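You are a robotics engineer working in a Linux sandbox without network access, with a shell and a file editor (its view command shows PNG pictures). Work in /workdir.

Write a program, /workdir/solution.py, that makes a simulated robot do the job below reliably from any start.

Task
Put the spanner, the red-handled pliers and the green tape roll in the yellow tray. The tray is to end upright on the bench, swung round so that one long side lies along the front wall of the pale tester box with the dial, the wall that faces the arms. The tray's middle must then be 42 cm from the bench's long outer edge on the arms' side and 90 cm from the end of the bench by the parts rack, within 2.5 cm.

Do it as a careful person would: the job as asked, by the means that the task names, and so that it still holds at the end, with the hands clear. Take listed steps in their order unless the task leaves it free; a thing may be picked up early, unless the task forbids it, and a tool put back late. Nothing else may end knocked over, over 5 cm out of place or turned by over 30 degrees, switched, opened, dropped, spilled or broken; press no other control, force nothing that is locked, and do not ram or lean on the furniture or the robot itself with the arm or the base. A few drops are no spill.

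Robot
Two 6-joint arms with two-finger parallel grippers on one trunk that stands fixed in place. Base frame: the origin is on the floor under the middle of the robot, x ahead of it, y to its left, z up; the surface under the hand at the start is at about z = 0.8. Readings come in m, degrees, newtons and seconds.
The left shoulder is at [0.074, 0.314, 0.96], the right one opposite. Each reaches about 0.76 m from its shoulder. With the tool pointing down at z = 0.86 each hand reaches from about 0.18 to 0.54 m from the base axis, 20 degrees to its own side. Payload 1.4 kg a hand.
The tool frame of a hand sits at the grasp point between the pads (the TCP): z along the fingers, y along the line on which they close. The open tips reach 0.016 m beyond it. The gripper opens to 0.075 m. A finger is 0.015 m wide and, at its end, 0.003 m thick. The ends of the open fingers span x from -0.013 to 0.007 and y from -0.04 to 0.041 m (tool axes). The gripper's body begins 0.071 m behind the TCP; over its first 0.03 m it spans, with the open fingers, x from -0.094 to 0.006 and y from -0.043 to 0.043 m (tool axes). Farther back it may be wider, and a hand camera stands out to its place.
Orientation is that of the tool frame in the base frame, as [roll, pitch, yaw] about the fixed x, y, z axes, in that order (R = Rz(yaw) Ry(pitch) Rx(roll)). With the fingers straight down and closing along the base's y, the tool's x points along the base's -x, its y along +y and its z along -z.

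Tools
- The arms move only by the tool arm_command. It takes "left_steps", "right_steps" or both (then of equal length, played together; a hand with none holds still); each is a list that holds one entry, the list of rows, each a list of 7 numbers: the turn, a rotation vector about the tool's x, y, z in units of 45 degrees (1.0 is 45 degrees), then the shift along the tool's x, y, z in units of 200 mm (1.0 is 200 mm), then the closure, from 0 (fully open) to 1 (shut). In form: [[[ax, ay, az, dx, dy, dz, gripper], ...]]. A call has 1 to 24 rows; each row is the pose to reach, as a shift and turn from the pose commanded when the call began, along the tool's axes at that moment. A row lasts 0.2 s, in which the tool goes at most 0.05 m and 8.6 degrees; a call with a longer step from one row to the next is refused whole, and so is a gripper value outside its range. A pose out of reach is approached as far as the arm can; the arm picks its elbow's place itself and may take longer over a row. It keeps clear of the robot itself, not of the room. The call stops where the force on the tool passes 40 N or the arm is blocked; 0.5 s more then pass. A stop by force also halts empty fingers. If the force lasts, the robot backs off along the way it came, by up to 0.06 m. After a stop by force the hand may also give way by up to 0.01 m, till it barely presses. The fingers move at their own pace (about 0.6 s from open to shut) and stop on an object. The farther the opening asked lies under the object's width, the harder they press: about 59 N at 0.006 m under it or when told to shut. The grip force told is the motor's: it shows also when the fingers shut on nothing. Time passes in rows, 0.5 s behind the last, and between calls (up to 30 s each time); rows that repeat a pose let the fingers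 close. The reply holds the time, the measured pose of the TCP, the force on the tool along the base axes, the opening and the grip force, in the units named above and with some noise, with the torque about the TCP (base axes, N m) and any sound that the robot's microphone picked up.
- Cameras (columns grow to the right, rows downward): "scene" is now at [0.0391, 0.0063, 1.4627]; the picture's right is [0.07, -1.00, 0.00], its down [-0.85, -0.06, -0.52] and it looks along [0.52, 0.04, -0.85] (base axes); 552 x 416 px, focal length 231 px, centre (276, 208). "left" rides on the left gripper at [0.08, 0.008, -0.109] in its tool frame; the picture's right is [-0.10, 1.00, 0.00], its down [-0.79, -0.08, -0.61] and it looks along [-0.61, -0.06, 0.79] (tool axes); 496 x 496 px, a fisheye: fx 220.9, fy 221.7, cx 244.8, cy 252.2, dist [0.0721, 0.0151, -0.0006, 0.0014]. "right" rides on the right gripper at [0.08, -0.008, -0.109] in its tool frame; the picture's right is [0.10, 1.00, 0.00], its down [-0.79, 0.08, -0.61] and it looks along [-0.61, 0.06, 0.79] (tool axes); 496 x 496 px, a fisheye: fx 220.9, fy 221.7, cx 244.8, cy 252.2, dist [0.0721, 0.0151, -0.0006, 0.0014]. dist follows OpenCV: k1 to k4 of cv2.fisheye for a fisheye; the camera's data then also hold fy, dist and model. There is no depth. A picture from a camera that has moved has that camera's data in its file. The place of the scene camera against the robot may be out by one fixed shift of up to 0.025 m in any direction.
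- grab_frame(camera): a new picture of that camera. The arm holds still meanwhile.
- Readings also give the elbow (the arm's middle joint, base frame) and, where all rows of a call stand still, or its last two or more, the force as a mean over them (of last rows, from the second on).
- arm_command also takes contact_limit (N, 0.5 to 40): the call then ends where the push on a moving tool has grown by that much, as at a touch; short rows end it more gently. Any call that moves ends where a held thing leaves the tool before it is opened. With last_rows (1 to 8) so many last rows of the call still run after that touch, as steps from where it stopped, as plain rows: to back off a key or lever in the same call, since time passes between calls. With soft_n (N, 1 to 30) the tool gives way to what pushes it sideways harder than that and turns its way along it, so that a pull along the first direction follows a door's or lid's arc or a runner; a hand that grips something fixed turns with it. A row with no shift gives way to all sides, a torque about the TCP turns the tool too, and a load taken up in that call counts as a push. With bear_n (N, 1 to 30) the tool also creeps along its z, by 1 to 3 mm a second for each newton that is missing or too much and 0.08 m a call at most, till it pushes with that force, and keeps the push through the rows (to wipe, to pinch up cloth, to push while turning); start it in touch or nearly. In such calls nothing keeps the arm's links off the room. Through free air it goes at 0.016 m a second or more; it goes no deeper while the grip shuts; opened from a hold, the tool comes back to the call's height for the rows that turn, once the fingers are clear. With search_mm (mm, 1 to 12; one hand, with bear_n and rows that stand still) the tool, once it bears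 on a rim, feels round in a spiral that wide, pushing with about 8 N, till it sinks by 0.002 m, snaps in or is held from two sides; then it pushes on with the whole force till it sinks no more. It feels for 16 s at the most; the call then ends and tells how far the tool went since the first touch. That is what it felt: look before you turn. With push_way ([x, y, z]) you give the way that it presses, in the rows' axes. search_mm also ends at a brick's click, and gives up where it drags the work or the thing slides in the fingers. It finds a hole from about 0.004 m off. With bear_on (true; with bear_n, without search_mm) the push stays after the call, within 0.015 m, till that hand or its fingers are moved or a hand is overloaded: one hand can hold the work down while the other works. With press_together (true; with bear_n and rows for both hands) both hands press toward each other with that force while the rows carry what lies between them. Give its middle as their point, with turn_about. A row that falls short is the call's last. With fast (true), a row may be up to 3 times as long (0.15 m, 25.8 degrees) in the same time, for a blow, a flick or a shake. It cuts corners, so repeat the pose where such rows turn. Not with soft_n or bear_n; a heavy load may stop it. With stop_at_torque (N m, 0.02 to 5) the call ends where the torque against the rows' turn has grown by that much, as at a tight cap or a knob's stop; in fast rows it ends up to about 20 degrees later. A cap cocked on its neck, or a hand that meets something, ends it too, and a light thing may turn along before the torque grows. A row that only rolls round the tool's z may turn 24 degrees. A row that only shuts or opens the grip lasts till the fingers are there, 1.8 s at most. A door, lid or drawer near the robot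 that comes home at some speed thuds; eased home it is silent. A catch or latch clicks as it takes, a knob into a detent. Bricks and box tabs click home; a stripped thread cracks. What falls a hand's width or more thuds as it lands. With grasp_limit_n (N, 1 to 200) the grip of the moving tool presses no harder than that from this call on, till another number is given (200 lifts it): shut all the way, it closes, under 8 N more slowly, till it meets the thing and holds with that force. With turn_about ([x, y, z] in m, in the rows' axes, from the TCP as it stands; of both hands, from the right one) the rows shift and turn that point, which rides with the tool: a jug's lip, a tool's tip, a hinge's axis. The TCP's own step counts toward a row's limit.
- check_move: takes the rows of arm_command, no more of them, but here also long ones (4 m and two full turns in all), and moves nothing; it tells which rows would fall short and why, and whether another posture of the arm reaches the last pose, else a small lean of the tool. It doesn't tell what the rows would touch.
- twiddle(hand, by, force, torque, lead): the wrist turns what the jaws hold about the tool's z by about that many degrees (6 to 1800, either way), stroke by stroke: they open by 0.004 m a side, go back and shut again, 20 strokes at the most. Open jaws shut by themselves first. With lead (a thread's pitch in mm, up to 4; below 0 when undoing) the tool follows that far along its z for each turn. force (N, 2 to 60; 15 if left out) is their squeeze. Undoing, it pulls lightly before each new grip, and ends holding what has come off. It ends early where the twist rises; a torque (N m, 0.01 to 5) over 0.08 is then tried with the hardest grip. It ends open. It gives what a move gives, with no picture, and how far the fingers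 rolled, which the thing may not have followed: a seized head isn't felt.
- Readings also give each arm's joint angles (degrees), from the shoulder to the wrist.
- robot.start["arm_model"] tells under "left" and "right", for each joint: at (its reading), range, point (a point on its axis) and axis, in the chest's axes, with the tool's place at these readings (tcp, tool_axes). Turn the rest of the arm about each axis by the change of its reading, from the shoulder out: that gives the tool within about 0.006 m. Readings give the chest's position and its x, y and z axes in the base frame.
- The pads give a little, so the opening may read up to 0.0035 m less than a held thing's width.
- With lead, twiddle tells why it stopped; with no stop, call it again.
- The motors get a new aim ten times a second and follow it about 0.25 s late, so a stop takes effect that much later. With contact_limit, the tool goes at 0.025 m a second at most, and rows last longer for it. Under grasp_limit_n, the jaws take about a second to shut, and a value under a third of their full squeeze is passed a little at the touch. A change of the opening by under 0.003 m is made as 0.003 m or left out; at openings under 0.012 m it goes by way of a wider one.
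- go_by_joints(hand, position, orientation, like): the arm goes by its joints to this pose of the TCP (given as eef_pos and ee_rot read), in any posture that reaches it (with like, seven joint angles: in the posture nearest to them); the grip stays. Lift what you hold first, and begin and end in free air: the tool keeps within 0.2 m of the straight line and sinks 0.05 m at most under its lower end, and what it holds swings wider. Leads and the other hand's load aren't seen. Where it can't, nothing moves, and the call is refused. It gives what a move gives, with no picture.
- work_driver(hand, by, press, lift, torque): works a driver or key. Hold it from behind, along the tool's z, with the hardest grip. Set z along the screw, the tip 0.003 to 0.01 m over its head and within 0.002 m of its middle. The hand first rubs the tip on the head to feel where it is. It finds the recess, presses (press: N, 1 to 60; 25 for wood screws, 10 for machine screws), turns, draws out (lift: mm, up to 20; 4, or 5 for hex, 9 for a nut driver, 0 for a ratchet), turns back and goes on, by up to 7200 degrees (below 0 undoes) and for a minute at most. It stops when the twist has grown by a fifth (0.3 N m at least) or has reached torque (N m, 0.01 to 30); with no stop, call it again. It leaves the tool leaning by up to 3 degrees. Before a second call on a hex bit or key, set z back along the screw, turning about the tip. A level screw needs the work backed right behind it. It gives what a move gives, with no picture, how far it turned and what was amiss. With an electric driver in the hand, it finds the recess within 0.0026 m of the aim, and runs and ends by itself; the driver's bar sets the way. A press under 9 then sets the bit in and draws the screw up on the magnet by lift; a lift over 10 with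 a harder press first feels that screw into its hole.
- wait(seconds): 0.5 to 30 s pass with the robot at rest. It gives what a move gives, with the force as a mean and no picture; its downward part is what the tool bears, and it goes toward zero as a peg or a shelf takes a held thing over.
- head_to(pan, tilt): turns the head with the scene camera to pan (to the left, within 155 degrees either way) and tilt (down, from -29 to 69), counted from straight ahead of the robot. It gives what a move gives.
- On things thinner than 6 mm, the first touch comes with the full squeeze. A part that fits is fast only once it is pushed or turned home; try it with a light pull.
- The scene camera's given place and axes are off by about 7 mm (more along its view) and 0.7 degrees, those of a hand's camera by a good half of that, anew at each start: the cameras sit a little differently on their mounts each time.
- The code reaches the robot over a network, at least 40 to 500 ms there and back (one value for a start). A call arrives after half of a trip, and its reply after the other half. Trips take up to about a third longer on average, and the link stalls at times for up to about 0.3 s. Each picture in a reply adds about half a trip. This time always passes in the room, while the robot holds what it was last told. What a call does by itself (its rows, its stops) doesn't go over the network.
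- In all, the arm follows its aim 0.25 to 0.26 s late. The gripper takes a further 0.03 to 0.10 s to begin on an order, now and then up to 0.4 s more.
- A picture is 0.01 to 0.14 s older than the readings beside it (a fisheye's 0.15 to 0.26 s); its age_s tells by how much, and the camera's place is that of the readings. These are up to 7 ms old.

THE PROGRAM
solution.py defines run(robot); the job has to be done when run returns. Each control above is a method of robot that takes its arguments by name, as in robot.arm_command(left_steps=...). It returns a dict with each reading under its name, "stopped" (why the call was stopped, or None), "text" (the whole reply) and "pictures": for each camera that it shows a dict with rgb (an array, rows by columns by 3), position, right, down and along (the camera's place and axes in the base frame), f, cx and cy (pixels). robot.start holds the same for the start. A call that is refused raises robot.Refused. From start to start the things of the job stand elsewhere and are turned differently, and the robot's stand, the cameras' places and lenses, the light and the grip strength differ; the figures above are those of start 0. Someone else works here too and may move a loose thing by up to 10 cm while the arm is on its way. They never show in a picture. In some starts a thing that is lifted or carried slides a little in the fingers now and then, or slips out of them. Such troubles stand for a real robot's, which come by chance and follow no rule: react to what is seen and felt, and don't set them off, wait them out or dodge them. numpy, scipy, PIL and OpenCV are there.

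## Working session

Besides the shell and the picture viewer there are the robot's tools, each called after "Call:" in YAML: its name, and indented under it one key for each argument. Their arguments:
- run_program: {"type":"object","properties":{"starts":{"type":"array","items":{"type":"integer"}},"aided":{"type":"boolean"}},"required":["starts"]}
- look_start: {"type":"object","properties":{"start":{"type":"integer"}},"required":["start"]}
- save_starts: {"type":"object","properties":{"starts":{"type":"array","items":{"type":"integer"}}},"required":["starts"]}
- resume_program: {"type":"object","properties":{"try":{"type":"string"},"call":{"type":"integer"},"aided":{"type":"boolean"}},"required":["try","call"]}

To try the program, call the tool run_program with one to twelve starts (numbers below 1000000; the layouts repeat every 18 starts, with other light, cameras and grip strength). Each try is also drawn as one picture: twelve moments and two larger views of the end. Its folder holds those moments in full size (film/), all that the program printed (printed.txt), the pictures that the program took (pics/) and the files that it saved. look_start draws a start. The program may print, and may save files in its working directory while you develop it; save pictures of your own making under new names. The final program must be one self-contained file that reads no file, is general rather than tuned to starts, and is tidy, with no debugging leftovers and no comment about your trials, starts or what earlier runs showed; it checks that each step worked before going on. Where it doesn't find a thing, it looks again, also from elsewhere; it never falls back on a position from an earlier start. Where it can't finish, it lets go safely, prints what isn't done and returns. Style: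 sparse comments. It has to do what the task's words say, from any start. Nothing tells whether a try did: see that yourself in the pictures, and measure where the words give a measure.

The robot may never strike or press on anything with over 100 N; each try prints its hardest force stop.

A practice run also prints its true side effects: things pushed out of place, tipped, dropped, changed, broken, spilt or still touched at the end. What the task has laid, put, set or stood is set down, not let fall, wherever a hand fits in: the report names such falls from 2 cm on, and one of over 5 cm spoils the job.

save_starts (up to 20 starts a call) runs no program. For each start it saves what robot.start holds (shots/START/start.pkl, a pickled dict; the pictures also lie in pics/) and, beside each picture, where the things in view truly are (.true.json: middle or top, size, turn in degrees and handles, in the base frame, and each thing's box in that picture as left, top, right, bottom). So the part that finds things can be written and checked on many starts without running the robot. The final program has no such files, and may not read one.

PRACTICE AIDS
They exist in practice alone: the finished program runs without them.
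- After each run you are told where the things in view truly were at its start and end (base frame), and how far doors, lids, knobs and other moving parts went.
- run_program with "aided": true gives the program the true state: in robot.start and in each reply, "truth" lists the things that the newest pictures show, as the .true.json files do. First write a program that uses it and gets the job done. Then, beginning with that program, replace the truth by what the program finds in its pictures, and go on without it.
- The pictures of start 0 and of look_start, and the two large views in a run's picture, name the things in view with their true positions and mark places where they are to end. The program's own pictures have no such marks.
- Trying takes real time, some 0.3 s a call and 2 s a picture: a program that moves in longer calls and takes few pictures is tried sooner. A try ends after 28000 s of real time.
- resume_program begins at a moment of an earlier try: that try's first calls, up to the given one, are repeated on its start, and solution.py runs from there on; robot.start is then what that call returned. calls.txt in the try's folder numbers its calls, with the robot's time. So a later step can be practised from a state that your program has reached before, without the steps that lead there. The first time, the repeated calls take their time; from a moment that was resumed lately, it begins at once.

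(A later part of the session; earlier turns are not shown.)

View /workdir/runs/011_start2/film.png

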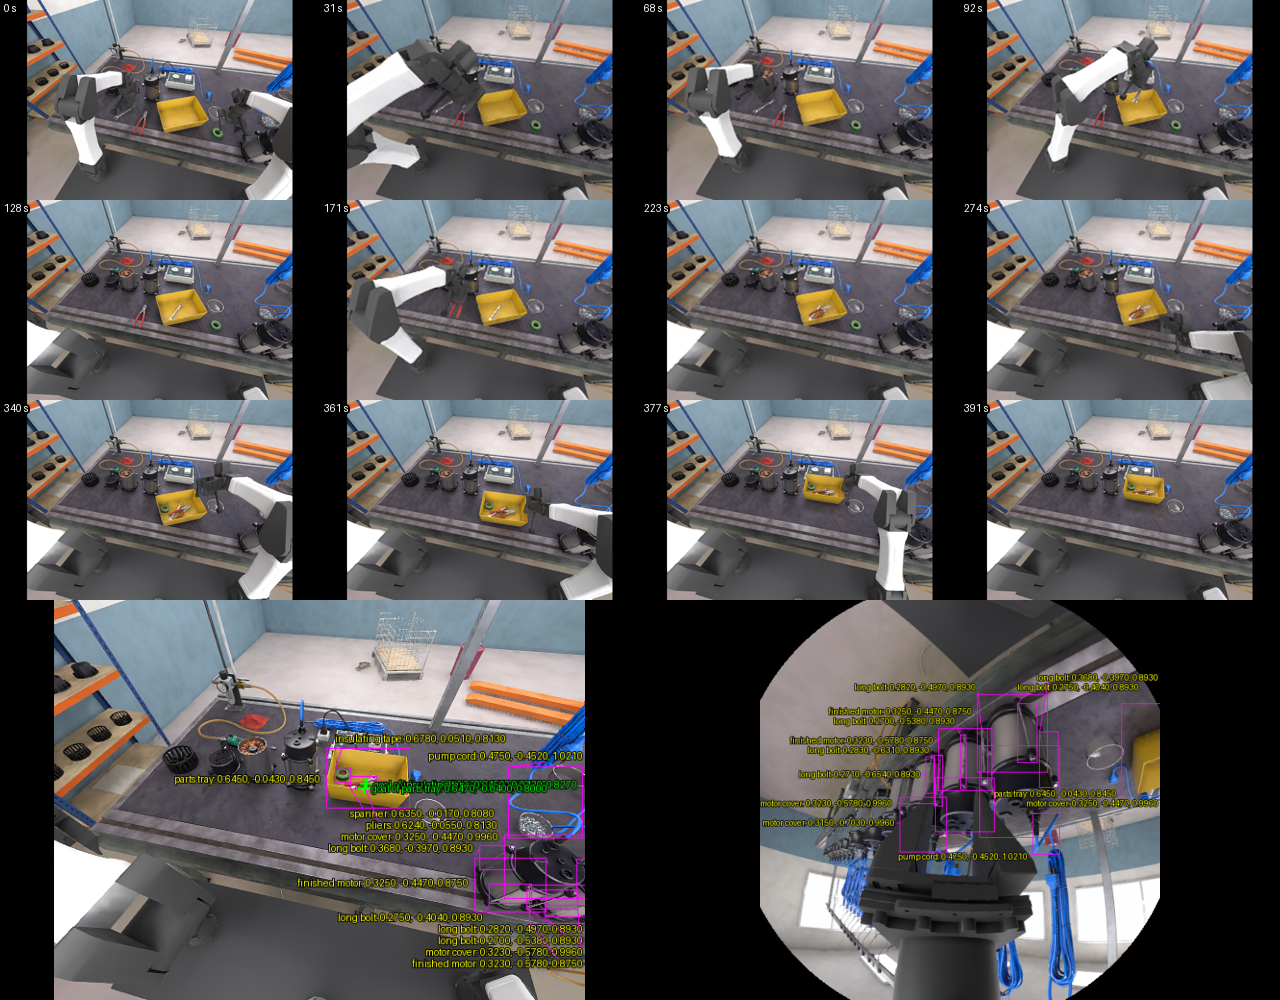

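```bash
cd /workdir && wc -l src/*.py && cat src/a_head.py src/b_view.py
```

```text
   76 src/a_head.py
  255 src/b_view.py
  123 src/c_arm.py
  142 src/d_room.py
    9 src/dev.py
   49 src/e_hand.py
  120 src/f_plan.py
  292 src/g_job.py
  123 src/kin0.py
   14 src/x2.py
   47 src/x_tray1.py
 1250 total
"""Load spanner, pliers and tape roll into the yellow tray, then slide the tray up to the tester box."""
import copy
import itertools
from collections import Counter
from contextlib import suppress
from dataclasses import dataclass

import cv2
import numpy as np
from scipy import ndimage, optimize
from scipy.spatial.transform import Rotation, Slerp

rad = np.radians
UP = np.array([0.0, 0.0, 1.0])

BENCH_Z = 0.8
GOAL_FROM_EDGE, GOAL_FROM_END = 0.42, 0.90
EDGE_BEYOND_MAT, END_BEYOND_MAT = 0.118, 0.03
TRAY_RIM, TRAY_FOOT, TRAY_HEIGHT, TRAY_FLOOR = np.array([0.14, 0.10]), np.array([0.125, 0.088]), 0.09, 0.004


class Trouble(Exception):
    """A step did not work."""


def turn(axis, angle):
    c, s = np.cos(angle), np.sin(angle)
    i, j = (axis + 1) % 3, (axis + 2) % 3
    R = np.zeros(np.shape(angle) + (3, 3))
    R[..., axis, axis] = 1
    R[..., i, i], R[..., i, j], R[..., j, i], R[..., j, j] = c, -s, s, c
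    return R


def unit(v):
    return v / np.linalg.norm(v, axis=-1, keepdims=True)


def wrap(angle, period=2 * np.pi):
    return (angle + period / 2) % period - period / 2


def mesh(*axes):
    return np.stack(np.meshgrid(*axes, indexing="ij"), -1)


def plane(xs, ys, z):
    return mesh(xs, ys, [z])[:, :, 0]


def heading(R):
    return np.arctan2(R[1, 0] - R[0, 1], R[0, 0] + R[1, 1])


@dataclass
class Place:
    """Where something lies on the bench: its middle and the direction of its length."""
    x: float
    y: float
    yaw: float = 0.0
    z: float = BENCH_Z

    @property
    def foot(self):
        return np.array([self.x, self.y, self.z])

    def to_base(self, points):
        return np.asarray(points) @ turn(2, self.yaw).T + self.foot

    def to_own(self, points):
        return (np.asarray(points) - self.foot) @ turn(2, self.yaw)

    def gap(self, other):
        return np.hypot(self.x - other.x, self.y - other.y)


# ---------------------------------------------------------------- shapes

class Outline:
    """The rim of a coloured patch, with outward normals; drop leads down to the foot of a wall of the same colour."""

    def __init__(self, colour, points, normals, drop=None, weights=None, grain=0.002):
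        self.colour, self.points, self.normals, self.grain = colour, points, normals, grain
        self.drop = np.zeros_like(points) if drop is None else drop
        self.weights = np.ones(len(points)) if weights is None else weights
        self.level = points[0, 2]

    def seen_from(self, eye):
        wall = np.cross(np.cross(UP, self.normals), -self.drop)
        return self.points + self.drop * (np.sum(wall * (eye - self.points), 1) > 0)[:, None]


def trace(strokes, level):
    """Rim points and normals of round-ended strokes (path, radius, whether it adds or cuts)."""
    res, half = 0.0002, 550
    mask = np.zeros((2 * half, 2 * half), np.uint8)
    for path, radius, adds in strokes:
        path = np.round(np.array(path + path[-1:])[:, ::-1] / res + half).astype(np.int32)
        cv2.polylines(mask, [path], False, int(adds), round(2 * radius / res))
    rim = np.vstack([c[::10, 0, ::-1] for c in cv2.findContours(mask, cv2.RETR_LIST, cv2.CHAIN_APPROX_NONE)[0]])
    slope = np.stack([ndimage.gaussian_filter(mask * 1.0, 6, order=o)[tuple(rim.T)] for o in ((1, 0), (0, 1))], 1)
    return np.c_[(rim - half) * res, np.full(len(rim), level)], np.c_[-unit(slope), np.zeros(len(rim))]


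def spanner_outline():
    points, normals = trace([([(-0.076, 0)], 0.0108, True), ([(-0.064, 0), (0.064, 0)], 0.007, True),
                             ([(0.074, 0)], 0.0148, True), ([(-0.076, 0)], 0.0075, False),
                             ([(0.077, 0), (0.1, 0)], 0.007, False)], 0.005)
    # Edges that run on past its ends belong to something else.
    beyond = mesh(np.r_[-0.14:-0.095:0.002, 0.097:0.142:0.002], [-0.007, 0.007], [0.005]).reshape(-1, 3)
    return Outline("pale", np.vstack([points, beyond]), np.vstack([normals, unit(beyond * [0, 1, 0])]),
                   weights=np.r_[np.ones(len(points)), -np.ones(len(beyond))])


def pliers_outline():
    handle = [(-0.08, 0.0215), (-0.05, 0.022), (-0.02, 0.019), (0.012, 0.013)]
    return Outline("red", *trace([([(x, side * y) for x, y in handle], 0.007, True) for side in (1, -1)], 0.008))


def tape_outline():
    points, normals = trace([([(0, 0)], 0.031, True), ([(0, 0)], 0.02, False)], 0.019)
    return Outline("green", points, normals, -0.019 * UP * (np.hypot(*points.T[:2]) > 0.025)[:, None])


def tray_outline():
    points, normals = [], []
    for out in np.array([[1.0, 0], [0, 1], [-1, 0], [0, -1]]):
        half = abs(out[::-1]) @ TRAY_RIM - 0.016
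        for s in np.arange(-half, half + 1e-6, 0.004):
            points.append([*(out * TRAY_RIM + s * out[::-1]), TRAY_HEIGHT])
            normals.append([*out, 0])
    points = np.array(points)
    return Outline("yellow", points, np.array(normals), points * [*(TRAY_FOOT / TRAY_RIM - 1), -1], grain=0.006)


@dataclass(eq=False)
class Thing:
    name: str
    outline: Outline
    yaws: np.ndarray
    discs: np.ndarray  # rows of (x, radius) that cover it
    height: float
    spots: tuple = ()  # where along x to take it, best first
    width: float = 0.0
    opening: float = 0.0

    def centres(self):
        return np.outer(self.discs[:, 0], [1, 0, 0]) + self.height / 2 * UP

    def distance(self, points):
        aside = np.min([np.hypot(points[..., 0] - x, points[..., 1]) - radius for x, radius in self.discs], 0)
        return np.maximum(aside, points[..., 2] - self.height)

    def hull(self):
        ring = turn(2, rad(np.arange(0, 360, 30)))[:, :, 0]
        rim = (self.centres()[:, None] + self.discs[:, 1:, None] * ring).reshape(-1, 3)
        return np.vstack([rim + side * self.height / 2 * UP for side in (1, -1)])


ALL_ROUND = rad(np.arange(0, 360, 4))
SPANNER = Thing("spanner", spanner_outline(), ALL_ROUND, np.c_[np.linspace(-0.074, 0.074, 7), np.full(7, 0.013)],
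                0.008, (0.002, -0.015, 0.018, -0.03, 0.033), 0.014, 0.045)
PLIERS = Thing("pliers", pliers_outline(), ALL_ROUND,
               np.array([(-0.06, 0.03), (-0.03, 0.028), (0, 0.023), (0.03, 0.015), (0.055, 0.013), (0.076, 0.01)]),
               0.016, (0.0, -0.012), 0.044, 0.075)
TAPE = Thing("tape roll", tape_outline(), np.zeros(1), np.array([(0, 0.031)]), 0.019, (0.0,), 0.062, 0.075)
THINGS = SPANNER, PLIERS, TAPE
TRAY = tray_outline()
TRAY_HULL = np.array([[*(half * corner), z] for half, z in ((TRAY_RIM, TRAY_HEIGHT), (TRAY_FOOT, 0))
                      for corner in mesh(np.linspace(-1, 1, 5), np.linspace(-1, 1, 5)).reshape(-1, 2)])


# ---------------------------------------------------------------- pictures

def sample(image, pixels):
    pixels = pixels.astype(np.float32)
    return cv2.remap(image, pixels[..., 0], pixels[..., 1], cv2.INTER_LINEAR, borderMode=cv2.BORDER_REPLICATE)


def peak(profiles):
    """Position (between samples) and height of the maximum along the last axis."""
    k = np.clip(np.argmax(profiles, -1), 1, profiles.shape[-1] - 2)[..., None]
    a, b, c = (np.take_along_axis(profiles, k + d, -1)[..., 0] for d in (-1, 0, 1))
    return k[..., 0] + np.clip(0.5 * (c - a) / np.maximum(2 * b - a - c, 1e-9), -1, 1), b


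class View:
    """A picture with its camera; the rows of axes are right, down and along."""

    def __init__(self, picture):
        self.rgb = np.asarray(picture["rgb"], np.float32)[..., :3]
        self.eye = np.array(picture["position"], float)
        self.axes = Rotation.from_matrix([picture[k] for k in ("right", "down", "along")]).as_matrix()
        self.focal = np.array([picture["f"], picture.get("fy", picture["f"])])
        self.centre = np.array([picture["cx"], picture["cy"]]) - 0.5
        self.dist = picture["dist"] if picture.get("model") == "fisheye" else None
        self.stripes = 0.0
        self.clear = np.zeros(self.rgb.shape[:2], np.float32)
        self.clear[3:-3, 3:-3] = 1
        if self.dist is not None:
            self.clear[np.linalg.norm(mesh(*map(np.arange, self.clear.shape)) - self.centre[::-1], axis=-1) > 250] = 0

    def _radius(self, angle):
        if self.dist is None:
            return np.tan(np.minimum(angle, 1.5))
        return angle * np.polyval([*self.dist[::-1], 1], angle**2)

    def pixels(self, points):
        c = (points - self.eye) @ self.axes.T
        off = np.hypot(c[..., 0], c[..., 1]) + 1e-9
        return self.centre + self.focal * c[..., :2] * (self._radius(np.arctan2(off, c[..., 2])) / off)[..., None]

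    def rays(self, pixels):
        d = (pixels - self.centre) / self.focal
        radius, table = np.linalg.norm(d, axis=-1, keepdims=True) + 1e-9, np.linspace(0, 1.5, 1500)
        angle = np.interp(radius, self._radius(table), table)
        return np.concatenate([d / radius * np.sin(angle), np.cos(angle)], -1) @ self.axes

    def onto(self, points, z):
        """Where the lines of sight through the points meet that height."""
        return self.eye + (points - self.eye) * (z - self.eye[2]) / np.minimum(points[..., 2:] - self.eye[2], -1e-3)

    def ground(self, z=BENCH_Z):
        """The point at that height behind each pixel."""
        return self.onto(self.eye + self.rays(mesh(*map(np.arange, self.clear.shape))[..., ::-1]), z)

    def covered(self, points, margin=0):
        """The pixels that a convex body with these corners covers."""
        hull = cv2.convexHull(np.clip(self.pixels(points).round(), -2000, 2000).astype(np.int32))
        mask = cv2.fillPoly(np.zeros(self.clear.shape, np.uint8), [hull], 1)
        return cv2.polylines(mask, [hull], True, 1, 2 * margin + 1) > 0

    def without(self, mask):
        other = copy.copy(self)
        other.clear = self.clear * ~mask
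        return other

    def tint(self, colour):
        """How far each pixel stands out in a colour: in grey levels, and as a share of its brightness."""
        r, g, b = np.moveaxis(self.rgb, 2, 0)
        if colour == "pale":
            return self.rgb.min(2), 0.6 * np.log(self.rgb.min(2) + 8) - self.stripes
        levels = {"yellow": np.minimum(r, 1.5 * g) - b - 0.3 * np.maximum(r - 1.5 * g, 0),
                  "red": r - 2 * g + np.minimum(g, b), "green": 2 * (g - np.maximum(r, b))}[colour]
        share = levels / (self.rgb.max(2) + 20)
        return np.maximum(levels, 0), np.clip(share, 0.2 if colour == "yellow" else 0.1, 0.5)

    def search(self, outline, about, extent, yaws):
        """The place within extent of about where the picture's edges follow the outline best, and how well."""
        res = outline.grain
        size = int((np.hypot(*outline.points.T[:2]).max() + 2 * abs(outline.drop).max() + 0.005) / res)
        xs, ys = (res * np.arange(-int(e / res) - size, int(e / res) + size + 1) for e in extent)
        frame = Place(about.x, about.y, 0.0, about.z)
        at = self.pixels(frame.to_base(plane(xs, ys, outline.level)))
        flat = sample(cv2.GaussianBlur(self.tint(outline.colour)[1], (0, 0), 0.6 if self.dist is None else 1.0), at)
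        gx, gy = (ndimage.gaussian_filter(flat, 0.8, order=o) for o in ((1, 0), (0, 1)))
        g = (gx + 1j * gy) / np.sqrt(gx**2 + gy**2 + 0.02**2) * (sample(self.clear, at) > 0.99)
        field = np.dstack([g.real, g.imag, (g * g).real, (g * g).imag]).astype(np.float32)
        best = None, -1.0
        for yaw in yaws:
            place = Place(about.x, about.y, yaw, about.z)
            points = self.onto(place.to_base(outline.seen_from(place.to_own(self.eye))), about.z + outline.level)
            cells = np.clip(np.round(frame.to_own(points)[:, :2] / res).astype(int) + size, 0, 2 * size)
            n = -(outline.normals[:, 0] + 1j * outline.normals[:, 1]) * np.exp(1j * yaw)
            kernel = np.zeros((2 * size + 1, 2 * size + 1, 4), np.float32)
            np.add.at(kernel, tuple(cells.T), np.c_[n.real, n.imag, 0.5 * (n * n).real, 0.5 * (n * n).imag] * outline.weights[:, None])
            _, score, _, (j, i) = cv2.minMaxLoc(cv2.matchTemplate(field, kernel, cv2.TM_CCORR) / (1.5 * np.sum(outline.weights > 0)))
            if score > best[1]:
                best = Place(about.x + xs[i + size], about.y + ys[j + size], wrap(yaw), about.z), score
        return best

    def fit(self, outline, guess, reach, height=1e-5, tilt=1e-5):
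        """Fit an outline's pose to the edges, its height and tilt within the given spreads.

        Returns its foot, its axes and the share of the outline that the picture bears out."""
        levels, share = self.tint(outline.colour)
        spread = np.array([0.03, 0.03, height, tilt, tilt, 0.15])

        def pose(x):
            x = x * spread
            return guess.foot + x[:3], Rotation.from_rotvec(x[3:]).as_matrix() @ turn(2, guess.yaw)

        x = np.zeros(6)
        for width in reach * np.array([1, 1, 0.6, 0.35, 0.2]):
            foot, R = pose(x)
            points = outline.seen_from((self.eye - foot) @ R)
            at = self.pixels(foot + points @ R.T)
            way = self.pixels(foot + (points + 1e-3 * np.cross(UP, outline.normals)) @ R.T) - at
            normal = unit(way) @ [[0, 1], [-1, 0]]
            span = max(2.5, width * np.median(np.linalg.norm(way, axis=1)) / 1e-3)
            steps = np.arange(-span, span + 0.1, 0.5)
            across = at[:, None] + steps[:, None] * normal[:, None]
            fall = -ndimage.gaussian_filter1d(sample(levels, across), 1.5, 1, order=1)
            if outline.colour != "pale":
                fall *= sample(share, across + 3 * normal[:, None]) < 0.33
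            index, strength = peak(fall)
            found = at + (steps[0] + 0.5 * index)[:, None] * normal
            good = (strength > 2) & (outline.weights > 0) & (sample(self.clear, found[None])[0] > 0.99)
            if outline.colour != "pale":
                good &= sample(share, (found - 1.5 * normal)[None])[0] > 0.3
            if good.sum() < 15:
                return foot, R, 0.0

            def offsets(x):
                foot, R = pose(x)
                return np.sum((self.pixels(foot + points[good] @ R.T) - found[good]) * normal[good], 1)

            x = optimize.least_squares(lambda x: np.r_[0.3 * np.arcsinh(offsets(x) / (0.12 * span)), x], x).x
        return *pose(x), np.sum(abs(offsets(x)) < 1.5) / np.sum(outline.weights > 0)

    def border(self, start, way, reach, along):
        """Two points on the first long, straight step from dark to pale on the bench top, going that way from start."""
        out, grey = np.arange(*reach, 0.002), self.tint("pale")[1]

        def steps(slant):
            frame = Place(*start, way + slant)
            slope = ndimage.gaussian_filter1d(sample(grey, self.pixels(frame.to_base(plane(out, along, 0)))), 2, 0, order=1)
            return frame, slope, np.median(slope, 1)

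        frame, slope, profile = max(map(steps, rad(np.arange(-6, 6.1, 0.5))), key=lambda s: np.sum(np.maximum(s[2], 0)**3))
        if profile.max() < 0.009:
            raise Trouble("a border of the bench top is not in sight")
        k = np.argmax(profile > 0.45 * profile.max())
        k = np.clip(k + np.argmax(profile[k:k + 6]), 5, len(out) - 6)
        at, strength = peak(slope[k - 5:k + 6].T)
        good = (strength > 0.5 * profile[k]) & (strength < 2.5 * profile[k])
        offset = out[k - 5] + 0.002 * at[good]
        line = optimize.least_squares(lambda c: np.polyval(c, along[good]) - offset, [0, out[k]], loss="cauchy", f_scale=0.001).x
        return frame.to_base(np.c_[np.polyval(line, along[[0, -1]]), along[[0, -1]], [0, 0]])
```

```bash
cd /workdir && cat src/c_arm.py src/d_room.py
```

```text
# ---------------------------------------------------------------- arms

SIDE = {"left": 1.0, "right": -1.0}
UPPER, FORE, ELBOW_BEND, WRIST = 0.264, 0.2523, rad(13.76), 0.074
WRIST_IN_TOOL = np.array([-0.044, 0.0, -0.1663])
OPEN, TIP = 0.075, 0.016
CREEP = 0.003  # m a row, while the tool seeks a light push


def shoulder(hand):
    return np.array([0.06, 0.3 * SIDE[hand], 0.96])


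def links(hand, q):
    """Shoulder, elbow and the two wrist joints, and the tool's axes."""
    az, a, b, c, d, e = np.moveaxis(np.asarray(q, float), -1, 0)
    slopes = np.stack([np.full_like(a, np.pi / 2), a, a + b - ELBOW_BEND, a + b + c], -1)
    ways = np.stack([np.sin(slopes) * np.cos(az)[..., None], np.sin(slopes) * np.sin(az)[..., None], np.cos(slopes)], -1)
    joints = shoulder(hand) + np.cumsum(ways * np.array([0.02, UPPER, FORE, WRIST])[:, None], -2)
    return joints, turn(2, az) @ turn(1, a + b + c) @ turn(0, d) @ turn(2, e)


def forward(hand, q):
    joints, R = links(hand, q)
    return joints[..., 3, :] - R @ WRIST_IN_TOOL, R


def inverse(hand, p, R):
    """Joint angles for a tool pose, and how far (roughly in m) it lies inside the arm's limits."""
    w = p + R @ WRIST_IN_TOOL - shoulder(hand)
    az = np.arctan2(w[..., 1], w[..., 0])
    M = turn(2, -az) @ R
    pitch = np.arctan2(M[..., 0, 2], M[..., 2, 2]) % (2 * np.pi)
    d, e = -np.arcsin(np.clip(M[..., 1, 2], -1, 1)), np.arctan2(M[..., 1, 0], M[..., 1, 1])
    r = np.hypot(w[..., 0], w[..., 1]) - 0.02 - WRIST * np.sin(pitch)
    h = w[..., 2] - WRIST * np.cos(pitch)
    span = np.hypot(r, h)
    bend = np.arccos(np.clip((span**2 - UPPER**2 - FORE**2) / (2 * UPPER * FORE), -1, 1))
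    a = np.arctan2(r, h) - np.arctan2(FORE * np.sin(bend), UPPER + FORE * np.cos(bend))
    b = bend + ELBOW_BEND
    q = np.stack([az, a, b, pitch - a - b, d, e], -1)
    return q, np.minimum(UPPER + FORE - span, 0.2 * np.min(rad([165, 88, 85, 118]) - abs(q[..., 2:]), -1))


def grip_axes(yaw, pitch=0.0, roll=0.0):
    """Fingers down, closing across yaw, their tips swung forward by pitch and to the left by roll."""
    return turn(2, yaw) @ turn(0, roll) @ turn(1, np.pi - np.asarray(pitch))


def lean_to_reach(hand, p, R):
    """Joint angles for the tool at p, leaning outward from R no more than it has to."""
    out = np.arctan2(*(p - shoulder(hand))[1::-1])
    q, slack = inverse(hand, p, turn(2, out) @ turn(1, -rad(np.arange(80.0))) @ turn(2, -out) @ R)
    return q[np.argmax(np.minimum(slack, 0.012))]


def folded(hand, outward):
    return rad([outward * SIDE[hand], -30, 104, 83, 0, 0])


def between(vias, count):
    t = np.linspace(0, len(vias) - 1, count)
    return np.stack([np.interp(t, np.arange(len(vias)), column) for column in np.transpose(vias)], -1)


class Arms:
    def __init__(self, robot):
        self.robot, self.now = robot, robot.start
        self.closure = {"left": 0.0, "right": 0.0}

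    def pose(self, hand):
        return np.array(self.now[hand + "_eef_pos"]), Rotation.from_euler("xyz", self.now[hand + "_ee_rot"], degrees=True).as_matrix()

    def joints(self, hand):
        return inverse(hand, *self.pose(hand))[0]

    def width(self, hand):
        return self.now[hand + "_width"]

    def send(self, rows, **options):
        steps = {hand + "_steps": [[row + [self.closure[hand]] for row in block.tolist()]] for hand, block in rows.items()}
        self.now = self.robot.arm_command(**steps, **options)
        note("move", n=len(next(iter(rows.values()))), options=options, now=self.now)  #D
        return self.now["stopped"]

    def follow(self, paths, step=0.035, **options):
        """Play paths (points, axes) that begin at the present poses; returns what stopped them, if anything."""
        cost = 0
        for p, R in paths.values():
            swing = Rotation.from_matrix(R[:-1].transpose(0, 2, 1) @ R[1:]).magnitude()
            cost = np.maximum(cost, np.maximum(np.linalg.norm(np.diff(p, axis=0), axis=1), 0.3 * swing) / step)
        along = np.r_[0, np.cumsum(cost + 1e-6)]
        t = np.linspace(0, 1, int(np.ceil(along[-1] * 1.25)) + 2)
        at = np.interp((t - 0.035 * np.sin(2 * np.pi * t)) * along[-1], along, np.arange(len(along)))
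        poses = {hand: (np.stack([np.interp(at, np.arange(len(p)), column) for column in p.T], 1),
                        Slerp(np.arange(len(p)), Rotation.from_matrix(R))(at)) for hand, (p, R) in paths.items()}
        for k in range(0, len(t) - 1, 24):
            rows = {hand: np.c_[(R[k].inv() * R[k + 1:k + 25]).as_rotvec() / rad(45), R[k].inv().apply(p[k + 1:k + 25] - p[k]) / 0.2]
                    for hand, (p, R) in poses.items()}
            if self.send(rows, **options):
                return self.now["stopped"]
        return None

    def swing(self, goals, **options):
        return self.follow({hand: forward(hand, between([self.joints(hand), *vias], 61)) for hand, vias in goals.items()}, **options)

    def line(self, hand, p, R=None, **options):
        p0, R0 = self.pose(hand)
        return self.follow({hand: (np.array([p0, p]), np.array([R0, R0 if R is None else R]))}, **options)

    def creep(self, hand, count, shift, axes):
        """Sink for so many rows with a push of a few newtons at most, while shifting sideways and turning to axes."""
        R = self.pose(hand)[1]
        last = np.r_[Rotation.from_matrix(R.T @ axes).as_rotvec() / rad(45), shift @ R / 0.2]
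        last /= max(1, np.linalg.norm(last[:3]) / (0.1 * count), np.linalg.norm(last[3:]) / (0.05 * count))
        return self.send({hand: np.outer(np.arange(1, count + 1) / count, last)}, bear_n=3, push_way=(-R[2]).tolist())

    def grip(self, hand, opening, **options):
        self.closure[hand] = float(np.clip(1 - opening / OPEN, 0, 1))
        self.send({hand: np.zeros((3, 6))}, **options)
        return self.width(hand)


# ---------------------------------------------------------------- the bench and what stands on it

def disc(radius):
    return cv2.getStructuringElement(cv2.MORPH_ELLIPSE, (2 * radius + 1, 2 * radius + 1))


def find_tray(view, about, extent, yaws, height=1e-5, tilt=1e-5):
    guess, score = view.search(TRAY, about, extent, yaws)
    foot, R, support = view.fit(TRAY, guess, 0.02, height, tilt)
    note("tray", guess=guess, score=score, foot=foot, R=R, support=support)  #D
    if support < 0.3:
        raise Trouble("the tray is not in sight")
    return foot, R


class Bench:
    """Sets the scene camera right by the mat's borders and the tray's size, and measures where the tray is to go."""

    def __init__(self, picture):
        self.twist, self.shift = np.eye(3), np.zeros(3)
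        view = View(picture)
        foot, R = find_tray(view, Place(0.55, 0.0), (0.25, 0.35), ALL_ROUND[:45], 0.05, 0.03)
        near, far, end = (unit(np.cross(*(line - view.eye))) for line in self.borders(view, foot))
        length = np.cross(near, far)
        up = unit(np.cross(length, np.cross(end, length)))
        self.twist = Rotation.from_rotvec(np.cross(up * np.sign(up[2]), UP)).as_matrix()
        foot, R = find_tray(self.corrected(picture), Place(*foot[:2]), (0.06, 0.06), [heading(R)], 0.05)
        self.shift[2] = BENCH_Z - foot[2]
        view = self.corrected(picture)
        near, _, end = self.borders(view, foot)
        edge = Place(*near[0, :2], np.arctan2(*(near[0] - near[1])[1::-1]) - np.pi / 2)
        self.corner = Place(*edge.to_base([0, edge.to_own(end)[:, 1].mean(), 0])[:2], edge.yaw)
        self.spot = np.array([GOAL_FROM_EDGE - EDGE_BEYOND_MAT, END_BEYOND_MAT - GOAL_FROM_END, 0])
        self.wall = 0.0
        with suppress(Trouble):
            wall = self.corner.to_own(view.border(self.goal.foot[:2], edge.yaw, (0.07, 0.15), np.arange(-0.04, 0.12, 0.002)))
            gap = wall[:, 0].mean() - self.spot[0] - TRAY_RIM[1]
            if abs(gap) < 0.025:
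                self.wall = np.arctan2(*(wall[1] - wall[0])[1::-1]) - np.pi / 2
                self.spot[0] += np.clip(gap - 0.008, -0.012, 0)

    @property
    def goal(self):
        return Place(*self.corner.to_base(self.spot)[:2], self.corner.yaw + self.wall - np.pi / 2)

    def move(self, shift):
        self.shift[:2] += shift
        self.corner = Place(*(self.corner.foot[:2] + shift), self.corner.yaw)

    @staticmethod
    def borders(view, tray):
        along = np.arange(-0.55, 0.55, 0.004)
        near = view.border((tray[0], tray[1] + 0.2), np.pi, (-0.1, 0.35), along)
        far = view.border((near[:, 0].mean(), tray[1] + 0.2), 0, (0.55, 1.0), along)
        depth = (far - near)[:, 0].mean()
        end = view.border((near[:, 0].mean(), tray[1]), np.pi / 2, (0.55, 1.2), np.arange(0.03 - depth, -0.03, 0.003))
        return near, far, end

    def corrected(self, picture):
        view = View(picture)
        view.axes, view.eye = view.axes @ self.twist.T, view.eye + self.shift
        return view

    def view(self, picture):
        """A corrected view of the bench top alone, with the stripes of its rail evened out."""
        view = self.corrected(picture)
        x, y, _ = np.moveaxis(self.corner.to_own(view.ground()), -1, 0)
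        view.clear *= (x > -EDGE_BEYOND_MAT - 0.03) & (x < 0.75) & (y < 0)
        row = np.clip((x + 0.2) / 0.001, 0, 215).astype(int)
        seen = (view.clear > 0) & (y < -0.15) & (y > -1.15)
        profile = ndimage.median(view.tint("pale")[1], np.where(seen, row, -1), np.arange(216))
        view.stripes = np.nan_to_num(np.float32(profile))[row]
        return view


def clutter(view, known, behind_tray, ground):
    """How high something unknown may stand on the ground points: up to where bare bench shows behind them."""
    seen = (view.clear > 0) & ~known
    grey = cv2.GaussianBlur(view.tint("pale")[1], (0, 0), 0.8)
    colour = np.log(view.rgb + 20)
    colour -= colour.mean(2, keepdims=True)
    colour = np.linalg.norm(cv2.GaussianBlur(colour - np.median(colour[seen], 0), (0, 0), 1), axis=2)
    busy = (abs(grey - cv2.medianBlur(grey, 5)) > 0.04) | (colour > 0.2)
    bare = np.float32(seen & ~busy & (abs(grey) < 0.25))
    grey -= cv2.GaussianBlur(grey * bare, (0, 0), 25) / (cv2.GaussianBlur(bare, (0, 0), 25) + 1e-3)
    dark = ndimage.binary_opening(seen & (grey < -0.24), disc(1))
    busy = ndimage.binary_opening(seen & (busy | (grey > 0.13) | dark), np.ones((2, 1)))
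    busy = ndimage.binary_opening(ndimage.binary_closing(busy, disc(6)), disc(5))

    step, radii = 0.005, np.arange(0, 1.6, 0.005)
    fan = [*view.eye[:2], BENCH_Z] + radii[:, None, None] * turn(2, step * np.arange(-300, 301))[:, :, 0]
    busy, dark, unseen = (sample(np.float32(mask), view.pixels(fan)) > 0.5 for mask in (busy, dark, behind_tray))
    # Shiny housings mirror the bench, so what lies between a dark foot and the next clutter counts as clutter too.
    after_dark = ndimage.maximum_filter1d(dark, 41, 0, origin=20)
    busy |= after_dark & ndimage.binary_closing(busy | dark, np.ones((41, 1)))
    busy = ndimage.binary_opening(busy, np.ones((3, 5)))
    heights, end = np.zeros(busy.shape), np.zeros(busy.shape[1])
    for k in reversed(range(len(radii))):
        end = np.maximum(end * (busy[k] | unseen[k]), radii[k] * busy[k])
        heights[k] = (view.eye[2] - BENCH_Z) * (end > 0) * (1 - radii[k] / np.maximum(end, step))
    x, y, _ = np.moveaxis(ground - view.eye, -1, 0)
    return ndimage.map_coordinates(heights, [np.hypot(x, y) / step, np.arctan2(y, x) / step + 300], order=0)


class Room:
    """What one scene picture tells: where the tray and the loose things are, and what has to be kept clear of."""
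    LOW, CELL, SHAPE = np.array([0.1, -0.85, BENCH_Z]), 0.01, (90, 170, 40)

    def __init__(self, view):
        foot, R = find_tray(view, Place(0.55, 0.0), (0.25, 0.35), ALL_ROUND[:45])
        self.tray = Place(*foot[:2], heading(R))
        self.view, self.places = view, {}
        cells = self.LOW + self.CELL * mesh(*map(np.arange, self.SHAPE))
        ground = cells[:, :, 0]
        behind_tray = known = view.covered(self.tray.to_base(TRAY_HULL), 2)
        for thing in (TAPE, PLIERS, SPANNER):
            hidden = known
            if thing is SPANNER:
                hidden = known | ndimage.binary_dilation(clutter(view, known, behind_tray, view.ground()) > 0.03, disc(3))
                self.hidden = hidden  #D
            place, score = view.without(hidden).search(thing.outline, Place(0.46, 0.0), (0.24, 0.7), thing.yaws)
            note("scene", name=thing.name, place=place, score=score)  #D
            if score > 0.33:
                self.places[thing] = place
                known = known | view.covered(place.to_base(thing.hull()), 2)
        heights = clutter(view, known, behind_tray, ground)
        heights *= np.any(abs(self.tray.to_own(ground)[..., :2]) > TRAY_RIM + 0.02, -1)
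        solid = cells[..., 2] < BENCH_Z + np.minimum(heights, 0.3)[..., None] - 0.015
        self.distance = self.CELL * (ndimage.distance_transform_edt(~solid) - ndimage.distance_transform_edt(solid))

    def clearance(self, points, but=None):
        """How far the points are from the clutter, the tray's walls and the things on the bench."""
        gap = ndimage.map_coordinates(self.distance, np.moveaxis(points - self.LOW, -1, 0) / self.CELL, order=1, mode="nearest")
        own = self.tray.to_own(points)
        wall = np.max(abs(own[..., :2]) - TRAY_FOOT - (TRAY_RIM - TRAY_FOOT) * np.clip(own[..., 2:] / TRAY_HEIGHT, 0, 1), -1)
        gap = np.minimum(gap, np.hypot(wall, np.maximum(own[..., 2] - TRAY_HEIGHT, 0)))
        for thing, place in self.places.items():
            if thing is not but:
                gap = np.minimum(gap, thing.distance(place.to_own(points)) + 0.015)
        return gap
```

```bash
cd /workdir && cat src/e_hand.py src/f_plan.py
```

```text
# ---------------------------------------------------------------- the hand's shape and camera

MIRROR = np.array([1, -1, 1])


def hand_spheres(opening, load=None):
    """Rows of (x, y, z, radius) in the tool frame that cover the hand and what it holds."""
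    g = opening / 2
    half = np.array([(-0.003, g + 0.002, 0.012, 0.005), (0.0, g + 0.003, -0.008, 0.006), (-0.028, g + 0.003, -0.008, 0.006),
                     *[(x, g + 0.007, -0.03, 0.008) for x in (-0.002, -0.025, -0.048)],
                     *[(x, g + 0.011, -0.056, 0.013) for x in (-0.007, -0.03, -0.052, -0.075)],
                     *[(x, y, -0.085, 0.016) for x in (-0.01, -0.032, -0.056, -0.078) for y in (0.011, 0.033)]])
    middle = [(-0.044, 0, -0.12, 0.033), (-0.044, 0, -0.15, 0.033), (0.08, 0, -0.109, 0.018), (0.05, 0, -0.12, 0.012), (0.015, 0, -0.125, 0.012)]
    return np.vstack([half, half * [*MIRROR, 1], middle] + ([] if load is None else [load]))


def finger_edges(opening):
    """Points on the fingers' outlines as their camera sees them, and outward normals."""
    z = np.linspace(0.015, -0.05, 14)
    inner = np.linspace([0.002, 0, 0.014], [-0.04, -0.002, -0.04], 14)
    outer = np.c_[np.interp(-z, [-0.016, 0], [0.004, 0.006]), np.interp(-z, [-0.016, 0.015, 0.05], [0.002, 0.007, 0.022]), z]
    points = np.vstack([inner, outer]) + [0, opening / 2, 0]
    normals = np.outer(np.repeat([-1, 1], 14), [0, 1, 0])
    return np.vstack([points, points * MIRROR]), np.vstack([normals, normals * MIRROR])


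class HandCamera:
    """Learns from the fingers in its pictures how the camera really sits, and blanks the hand out."""
    SHIFTS = mesh(*[np.linspace(-0.01, 0.01, 21)] * 3).reshape(-1, 3)

    def __init__(self):
        self.evidence = -500 * np.sum(self.SHIFTS**2, 1)

    def view(self, picture, p, R, opening, load=None):
        view = View(picture)
        points, normals = finger_edges(opening)
        if load is None and opening > 0.03:
            grey = np.log(view.rgb.max(2) + 8)
            outside, inside = (sample(grey, view.pixels(p + (points + side * normals - self.SHIFTS[:, None]) @ R.T))
                               for side in (0.0012, -0.0012))
            self.evidence = self.evidence + np.tanh((outside - inside) / 0.15).mean(1)
        view.eye = view.eye + R @ self.SHIFTS[np.argmax(self.evidence)]
        finger = np.vstack([points[:28], mesh([0.006, -0.02], opening / 2 + np.array([0, 0.026]), [-0.075]).reshape(-1, 3)])
        body = mesh([-0.094, -0.02, 0.008], np.linspace(-0.048, 0.048, 5), [-0.062, -0.1, -0.19]).reshape(-1, 3)
        for part in [finger, finger * MIRROR, body] + ([] if load is None else [load]):
            view.clear *= ~view.covered(p + part @ R.T, 4)
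        return view


# ---------------------------------------------------------------- planning

PAD = np.array([-0.002, 0.0, 0.010])


@dataclass
class Pose:
    hand: str
    p: np.ndarray
    R: np.ndarray
    cost: float = 0.0

    def carried(self, old, new):
        """The same pose relative to a thing that has gone from old to new."""
        return Pose(self.hand, new.to_base(old.to_own(self.p)), turn(2, new.yaw - old.yaw) @ self.R, self.cost)


def lack(value, wanted):
    return (np.maximum(wanted - value, 0) / 0.01)**2


def apply(R, points):
    return points @ np.swapaxes(R, -1, -2)


def room_round(room, hand, p, R, spheres, but=None):
    """The least gap that hand and forearm leave at each pose."""
    joints = links(hand, inverse(hand, p, R)[0])[0]
    arm = between(np.eye(4)[1:], 9) @ joints
    points = np.concatenate([p[..., None, :] + apply(R, spheres[:, :3]), arm], -2)
    return np.min(room.clearance(points, but) - np.r_[spheres[:, 3], np.full(9, 0.04)], -1)


def best_from_above(room, hand, p, R, cost, spheres, but=None):
    """Of these poses, the one that is easiest to reach and to come straight down to."""
    cost = cost + sum(lack(inverse(hand, p + rise * UP, R)[1], 0.02) for rise in (0, 0.03))
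    keep = np.argsort(cost)[:2500]
    p, R = p[keep], R[keep]
    gap = np.min([room_round(room, hand, p + rise * UP, R, spheres, but) for rise in (0, 0.025, 0.05, 0.08)], 0)
    cost = cost[keep] + lack(gap, 0.03)
    k = np.argmin(cost)
    return Pose(hand, p[k], R[k], cost[k])


def load_of(thing, place, grasp):
    return np.c_[(place.to_base(thing.centres()) - grasp.p) @ grasp.R, np.minimum(thing.discs[:, 1], 0.03)]


def plan_grasp(room, thing, place, hands, packed):
    """The grasp that suits both the thing's place and its place in the tray."""
    turns = rad(np.arange(0, 360, 15 if thing is TAPE else 180))
    yaw, roll, rank = mesh(place.yaw + turns, rad([0, 7, -7, 14, -14]), np.arange(len(thing.spots))).reshape(-1, 3).T
    spots = place.to_base(np.outer(np.take(thing.spots, rank.astype(int)), [1, 0, 0]))
    tips = mesh([0.005, -0.013], np.array([-0.5, 0.5]) * thing.width, [TIP]).reshape(-1, 3)
    options = []
    for hand, pitch in itertools.product(hands, rad([-10, 0, 8, 16, 24, 32, 40])):
        R = grip_axes(yaw, pitch, roll)
        p = spots - R @ PAD
        p[:, 2] = place.z - apply(R, tips)[..., 2].min(1)
        cost = 2 * abs(pitch) + (0.5 + 25 * thing.width) * (roll / rad(7))**2 + 0.6 * rank
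        cost += 0.5 * abs(inverse(hand, p, R)[0][:, 5])
        options.append(best_from_above(room, hand, p, R, cost, hand_spheres(thing.opening), thing))
    options = [grasp for grasp in options if grasp.cost < min(other.cost for other in options) + 15]
    return min(options, key=lambda grasp: grasp.cost + plan_release(room, thing, place, grasp, packed).cost)


def plan_release(room, thing, place, grasp, packed):
    """Where in the tray to lay a thing taken from place; packed holds (x, y, radius) of what lies there already."""
    x, y, yaw, lean = mesh(np.arange(-0.08, 0.081, 0.01), np.arange(-0.05, 0.051, 0.0125), rad(np.arange(0, 360, 10)),
                           rad([0, 7, 14, 22])).reshape(-1, 4).T
    discs = np.stack([x, y], 1)[:, None] + thing.discs[:, :1] * np.stack([np.cos(yaw), np.sin(yaw)], 1)[:, None]
    margin = np.min(TRAY_FOOT - abs(discs) - thing.discs[:, 1:], (1, 2))
    overlap = np.sum(np.linalg.norm(discs[:, :, None] - packed[:, :2], axis=-1) < thing.discs[:, 1:] + packed[:, 2], 2)
    cost = lack(margin, 0.025) + 2 * np.mean(overlap > 0, 1) + (lean / rad(9))**2 * (0.4 if thing is TAPE else 1)
    x, y, yaw, lean, cost = (column[margin > 0.008] for column in (x, y, yaw, lean, cost))
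    middle = room.tray.to_base(np.c_[x, y, np.full(len(x), TRAY_FLOOR)])
    out = np.arctan2(*(middle - shoulder(grasp.hand)).T[1::-1])
    change = turn(2, out) @ turn(1, -lean) @ turn(2, room.tray.yaw + yaw - place.yaw - out)
    spheres = hand_spheres(thing.width + 0.015, load_of(thing, place, grasp))
    return best_from_above(room, grasp.hand, middle + change @ (grasp.p - place.foot), change @ grasp.R, cost, spheres, thing)


def plan_route(room, hand, start, goal, spheres, but=None):
    """Joint angles to pass on a short way that keeps clear of everything."""
    def stops(q):
        p, R = forward(hand, q)
        raised = [lean_to_reach(hand, np.array([*p[:2], z]), R) for z in (0.95, 1.0, 1.06, 1.14) if z > p[2]]
        return [q, *raised, folded(hand, np.degrees(q[0]) * SIDE[hand])]

    def cost(vias):
        p, R = forward(hand, between(vias, 37))
        steps = np.linalg.norm(np.diff(p + R @ WRIST_IN_TOOL, axis=0), axis=1) + np.linalg.norm(np.diff(p, axis=0), axis=1)
        lowest = np.min(apply(R, spheres[:, :3])[..., 2] + p[:, 2:], 1) - BENCH_Z
        gap = np.minimum(room_round(room, hand, p, R, spheres, but), lowest)
        return np.sum(steps * (1 + lack(gap[1:], 0.045) + lack(gap[:-1], 0.045)))

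    return min(([start, a, b, goal] for a in stops(start) for b in stops(goal)), key=cost)[1:]


def plan_slide(tray, goal):
    """The tray's way: to a spot straight in front of its goal with room to swing, round, and up to the wall."""
    swing = Place(*goal.to_base([0, -0.18, 0])[:2], goal.yaw)
    off = goal.to_own(tray.foot)
    if abs(off[0]) < 0.03 and abs(wrap(tray.yaw - goal.yaw)) < rad(8):
        return [Place(*goal.to_base([0, min(off[1], -0.02), 0])[:2], goal.yaw), goal]
    return [Place(swing.x, swing.y, tray.yaw), swing, goal]


def plan_wall_grip(room, way):
    """A pinch on the right end wall of the tray that the right hand can keep all the way."""
    along, pitch = mesh(np.arange(-0.06, 0.041, 0.01), rad(np.arange(20, 51, 5))).reshape(-1, 2).T
    slope = np.arctan2(TRAY_RIM[0] - TRAY_FOOT[0], TRAY_HEIGHT)
    height = TRAY_HEIGHT - 0.024
    p = np.c_[np.full(len(along), TRAY_FOOT[0] + height * np.tan(slope) - 0.0015), along, np.full(len(along), height)]
    R = grip_axes(np.pi / 2, pitch, slope)
    cost = lack(TRAY_RIM[1] + along - 0.024 * np.tan(pitch), 0.04)
    cost += sum(lack(inverse("right", stop.to_base(p), turn(2, stop.yaw) @ R)[1], 0.03) for stop in way)
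    return best_from_above(room, "right", room.tray.to_base(p), turn(2, room.tray.yaw) @ R, cost, hand_spheres(OPEN)[-5:])
```

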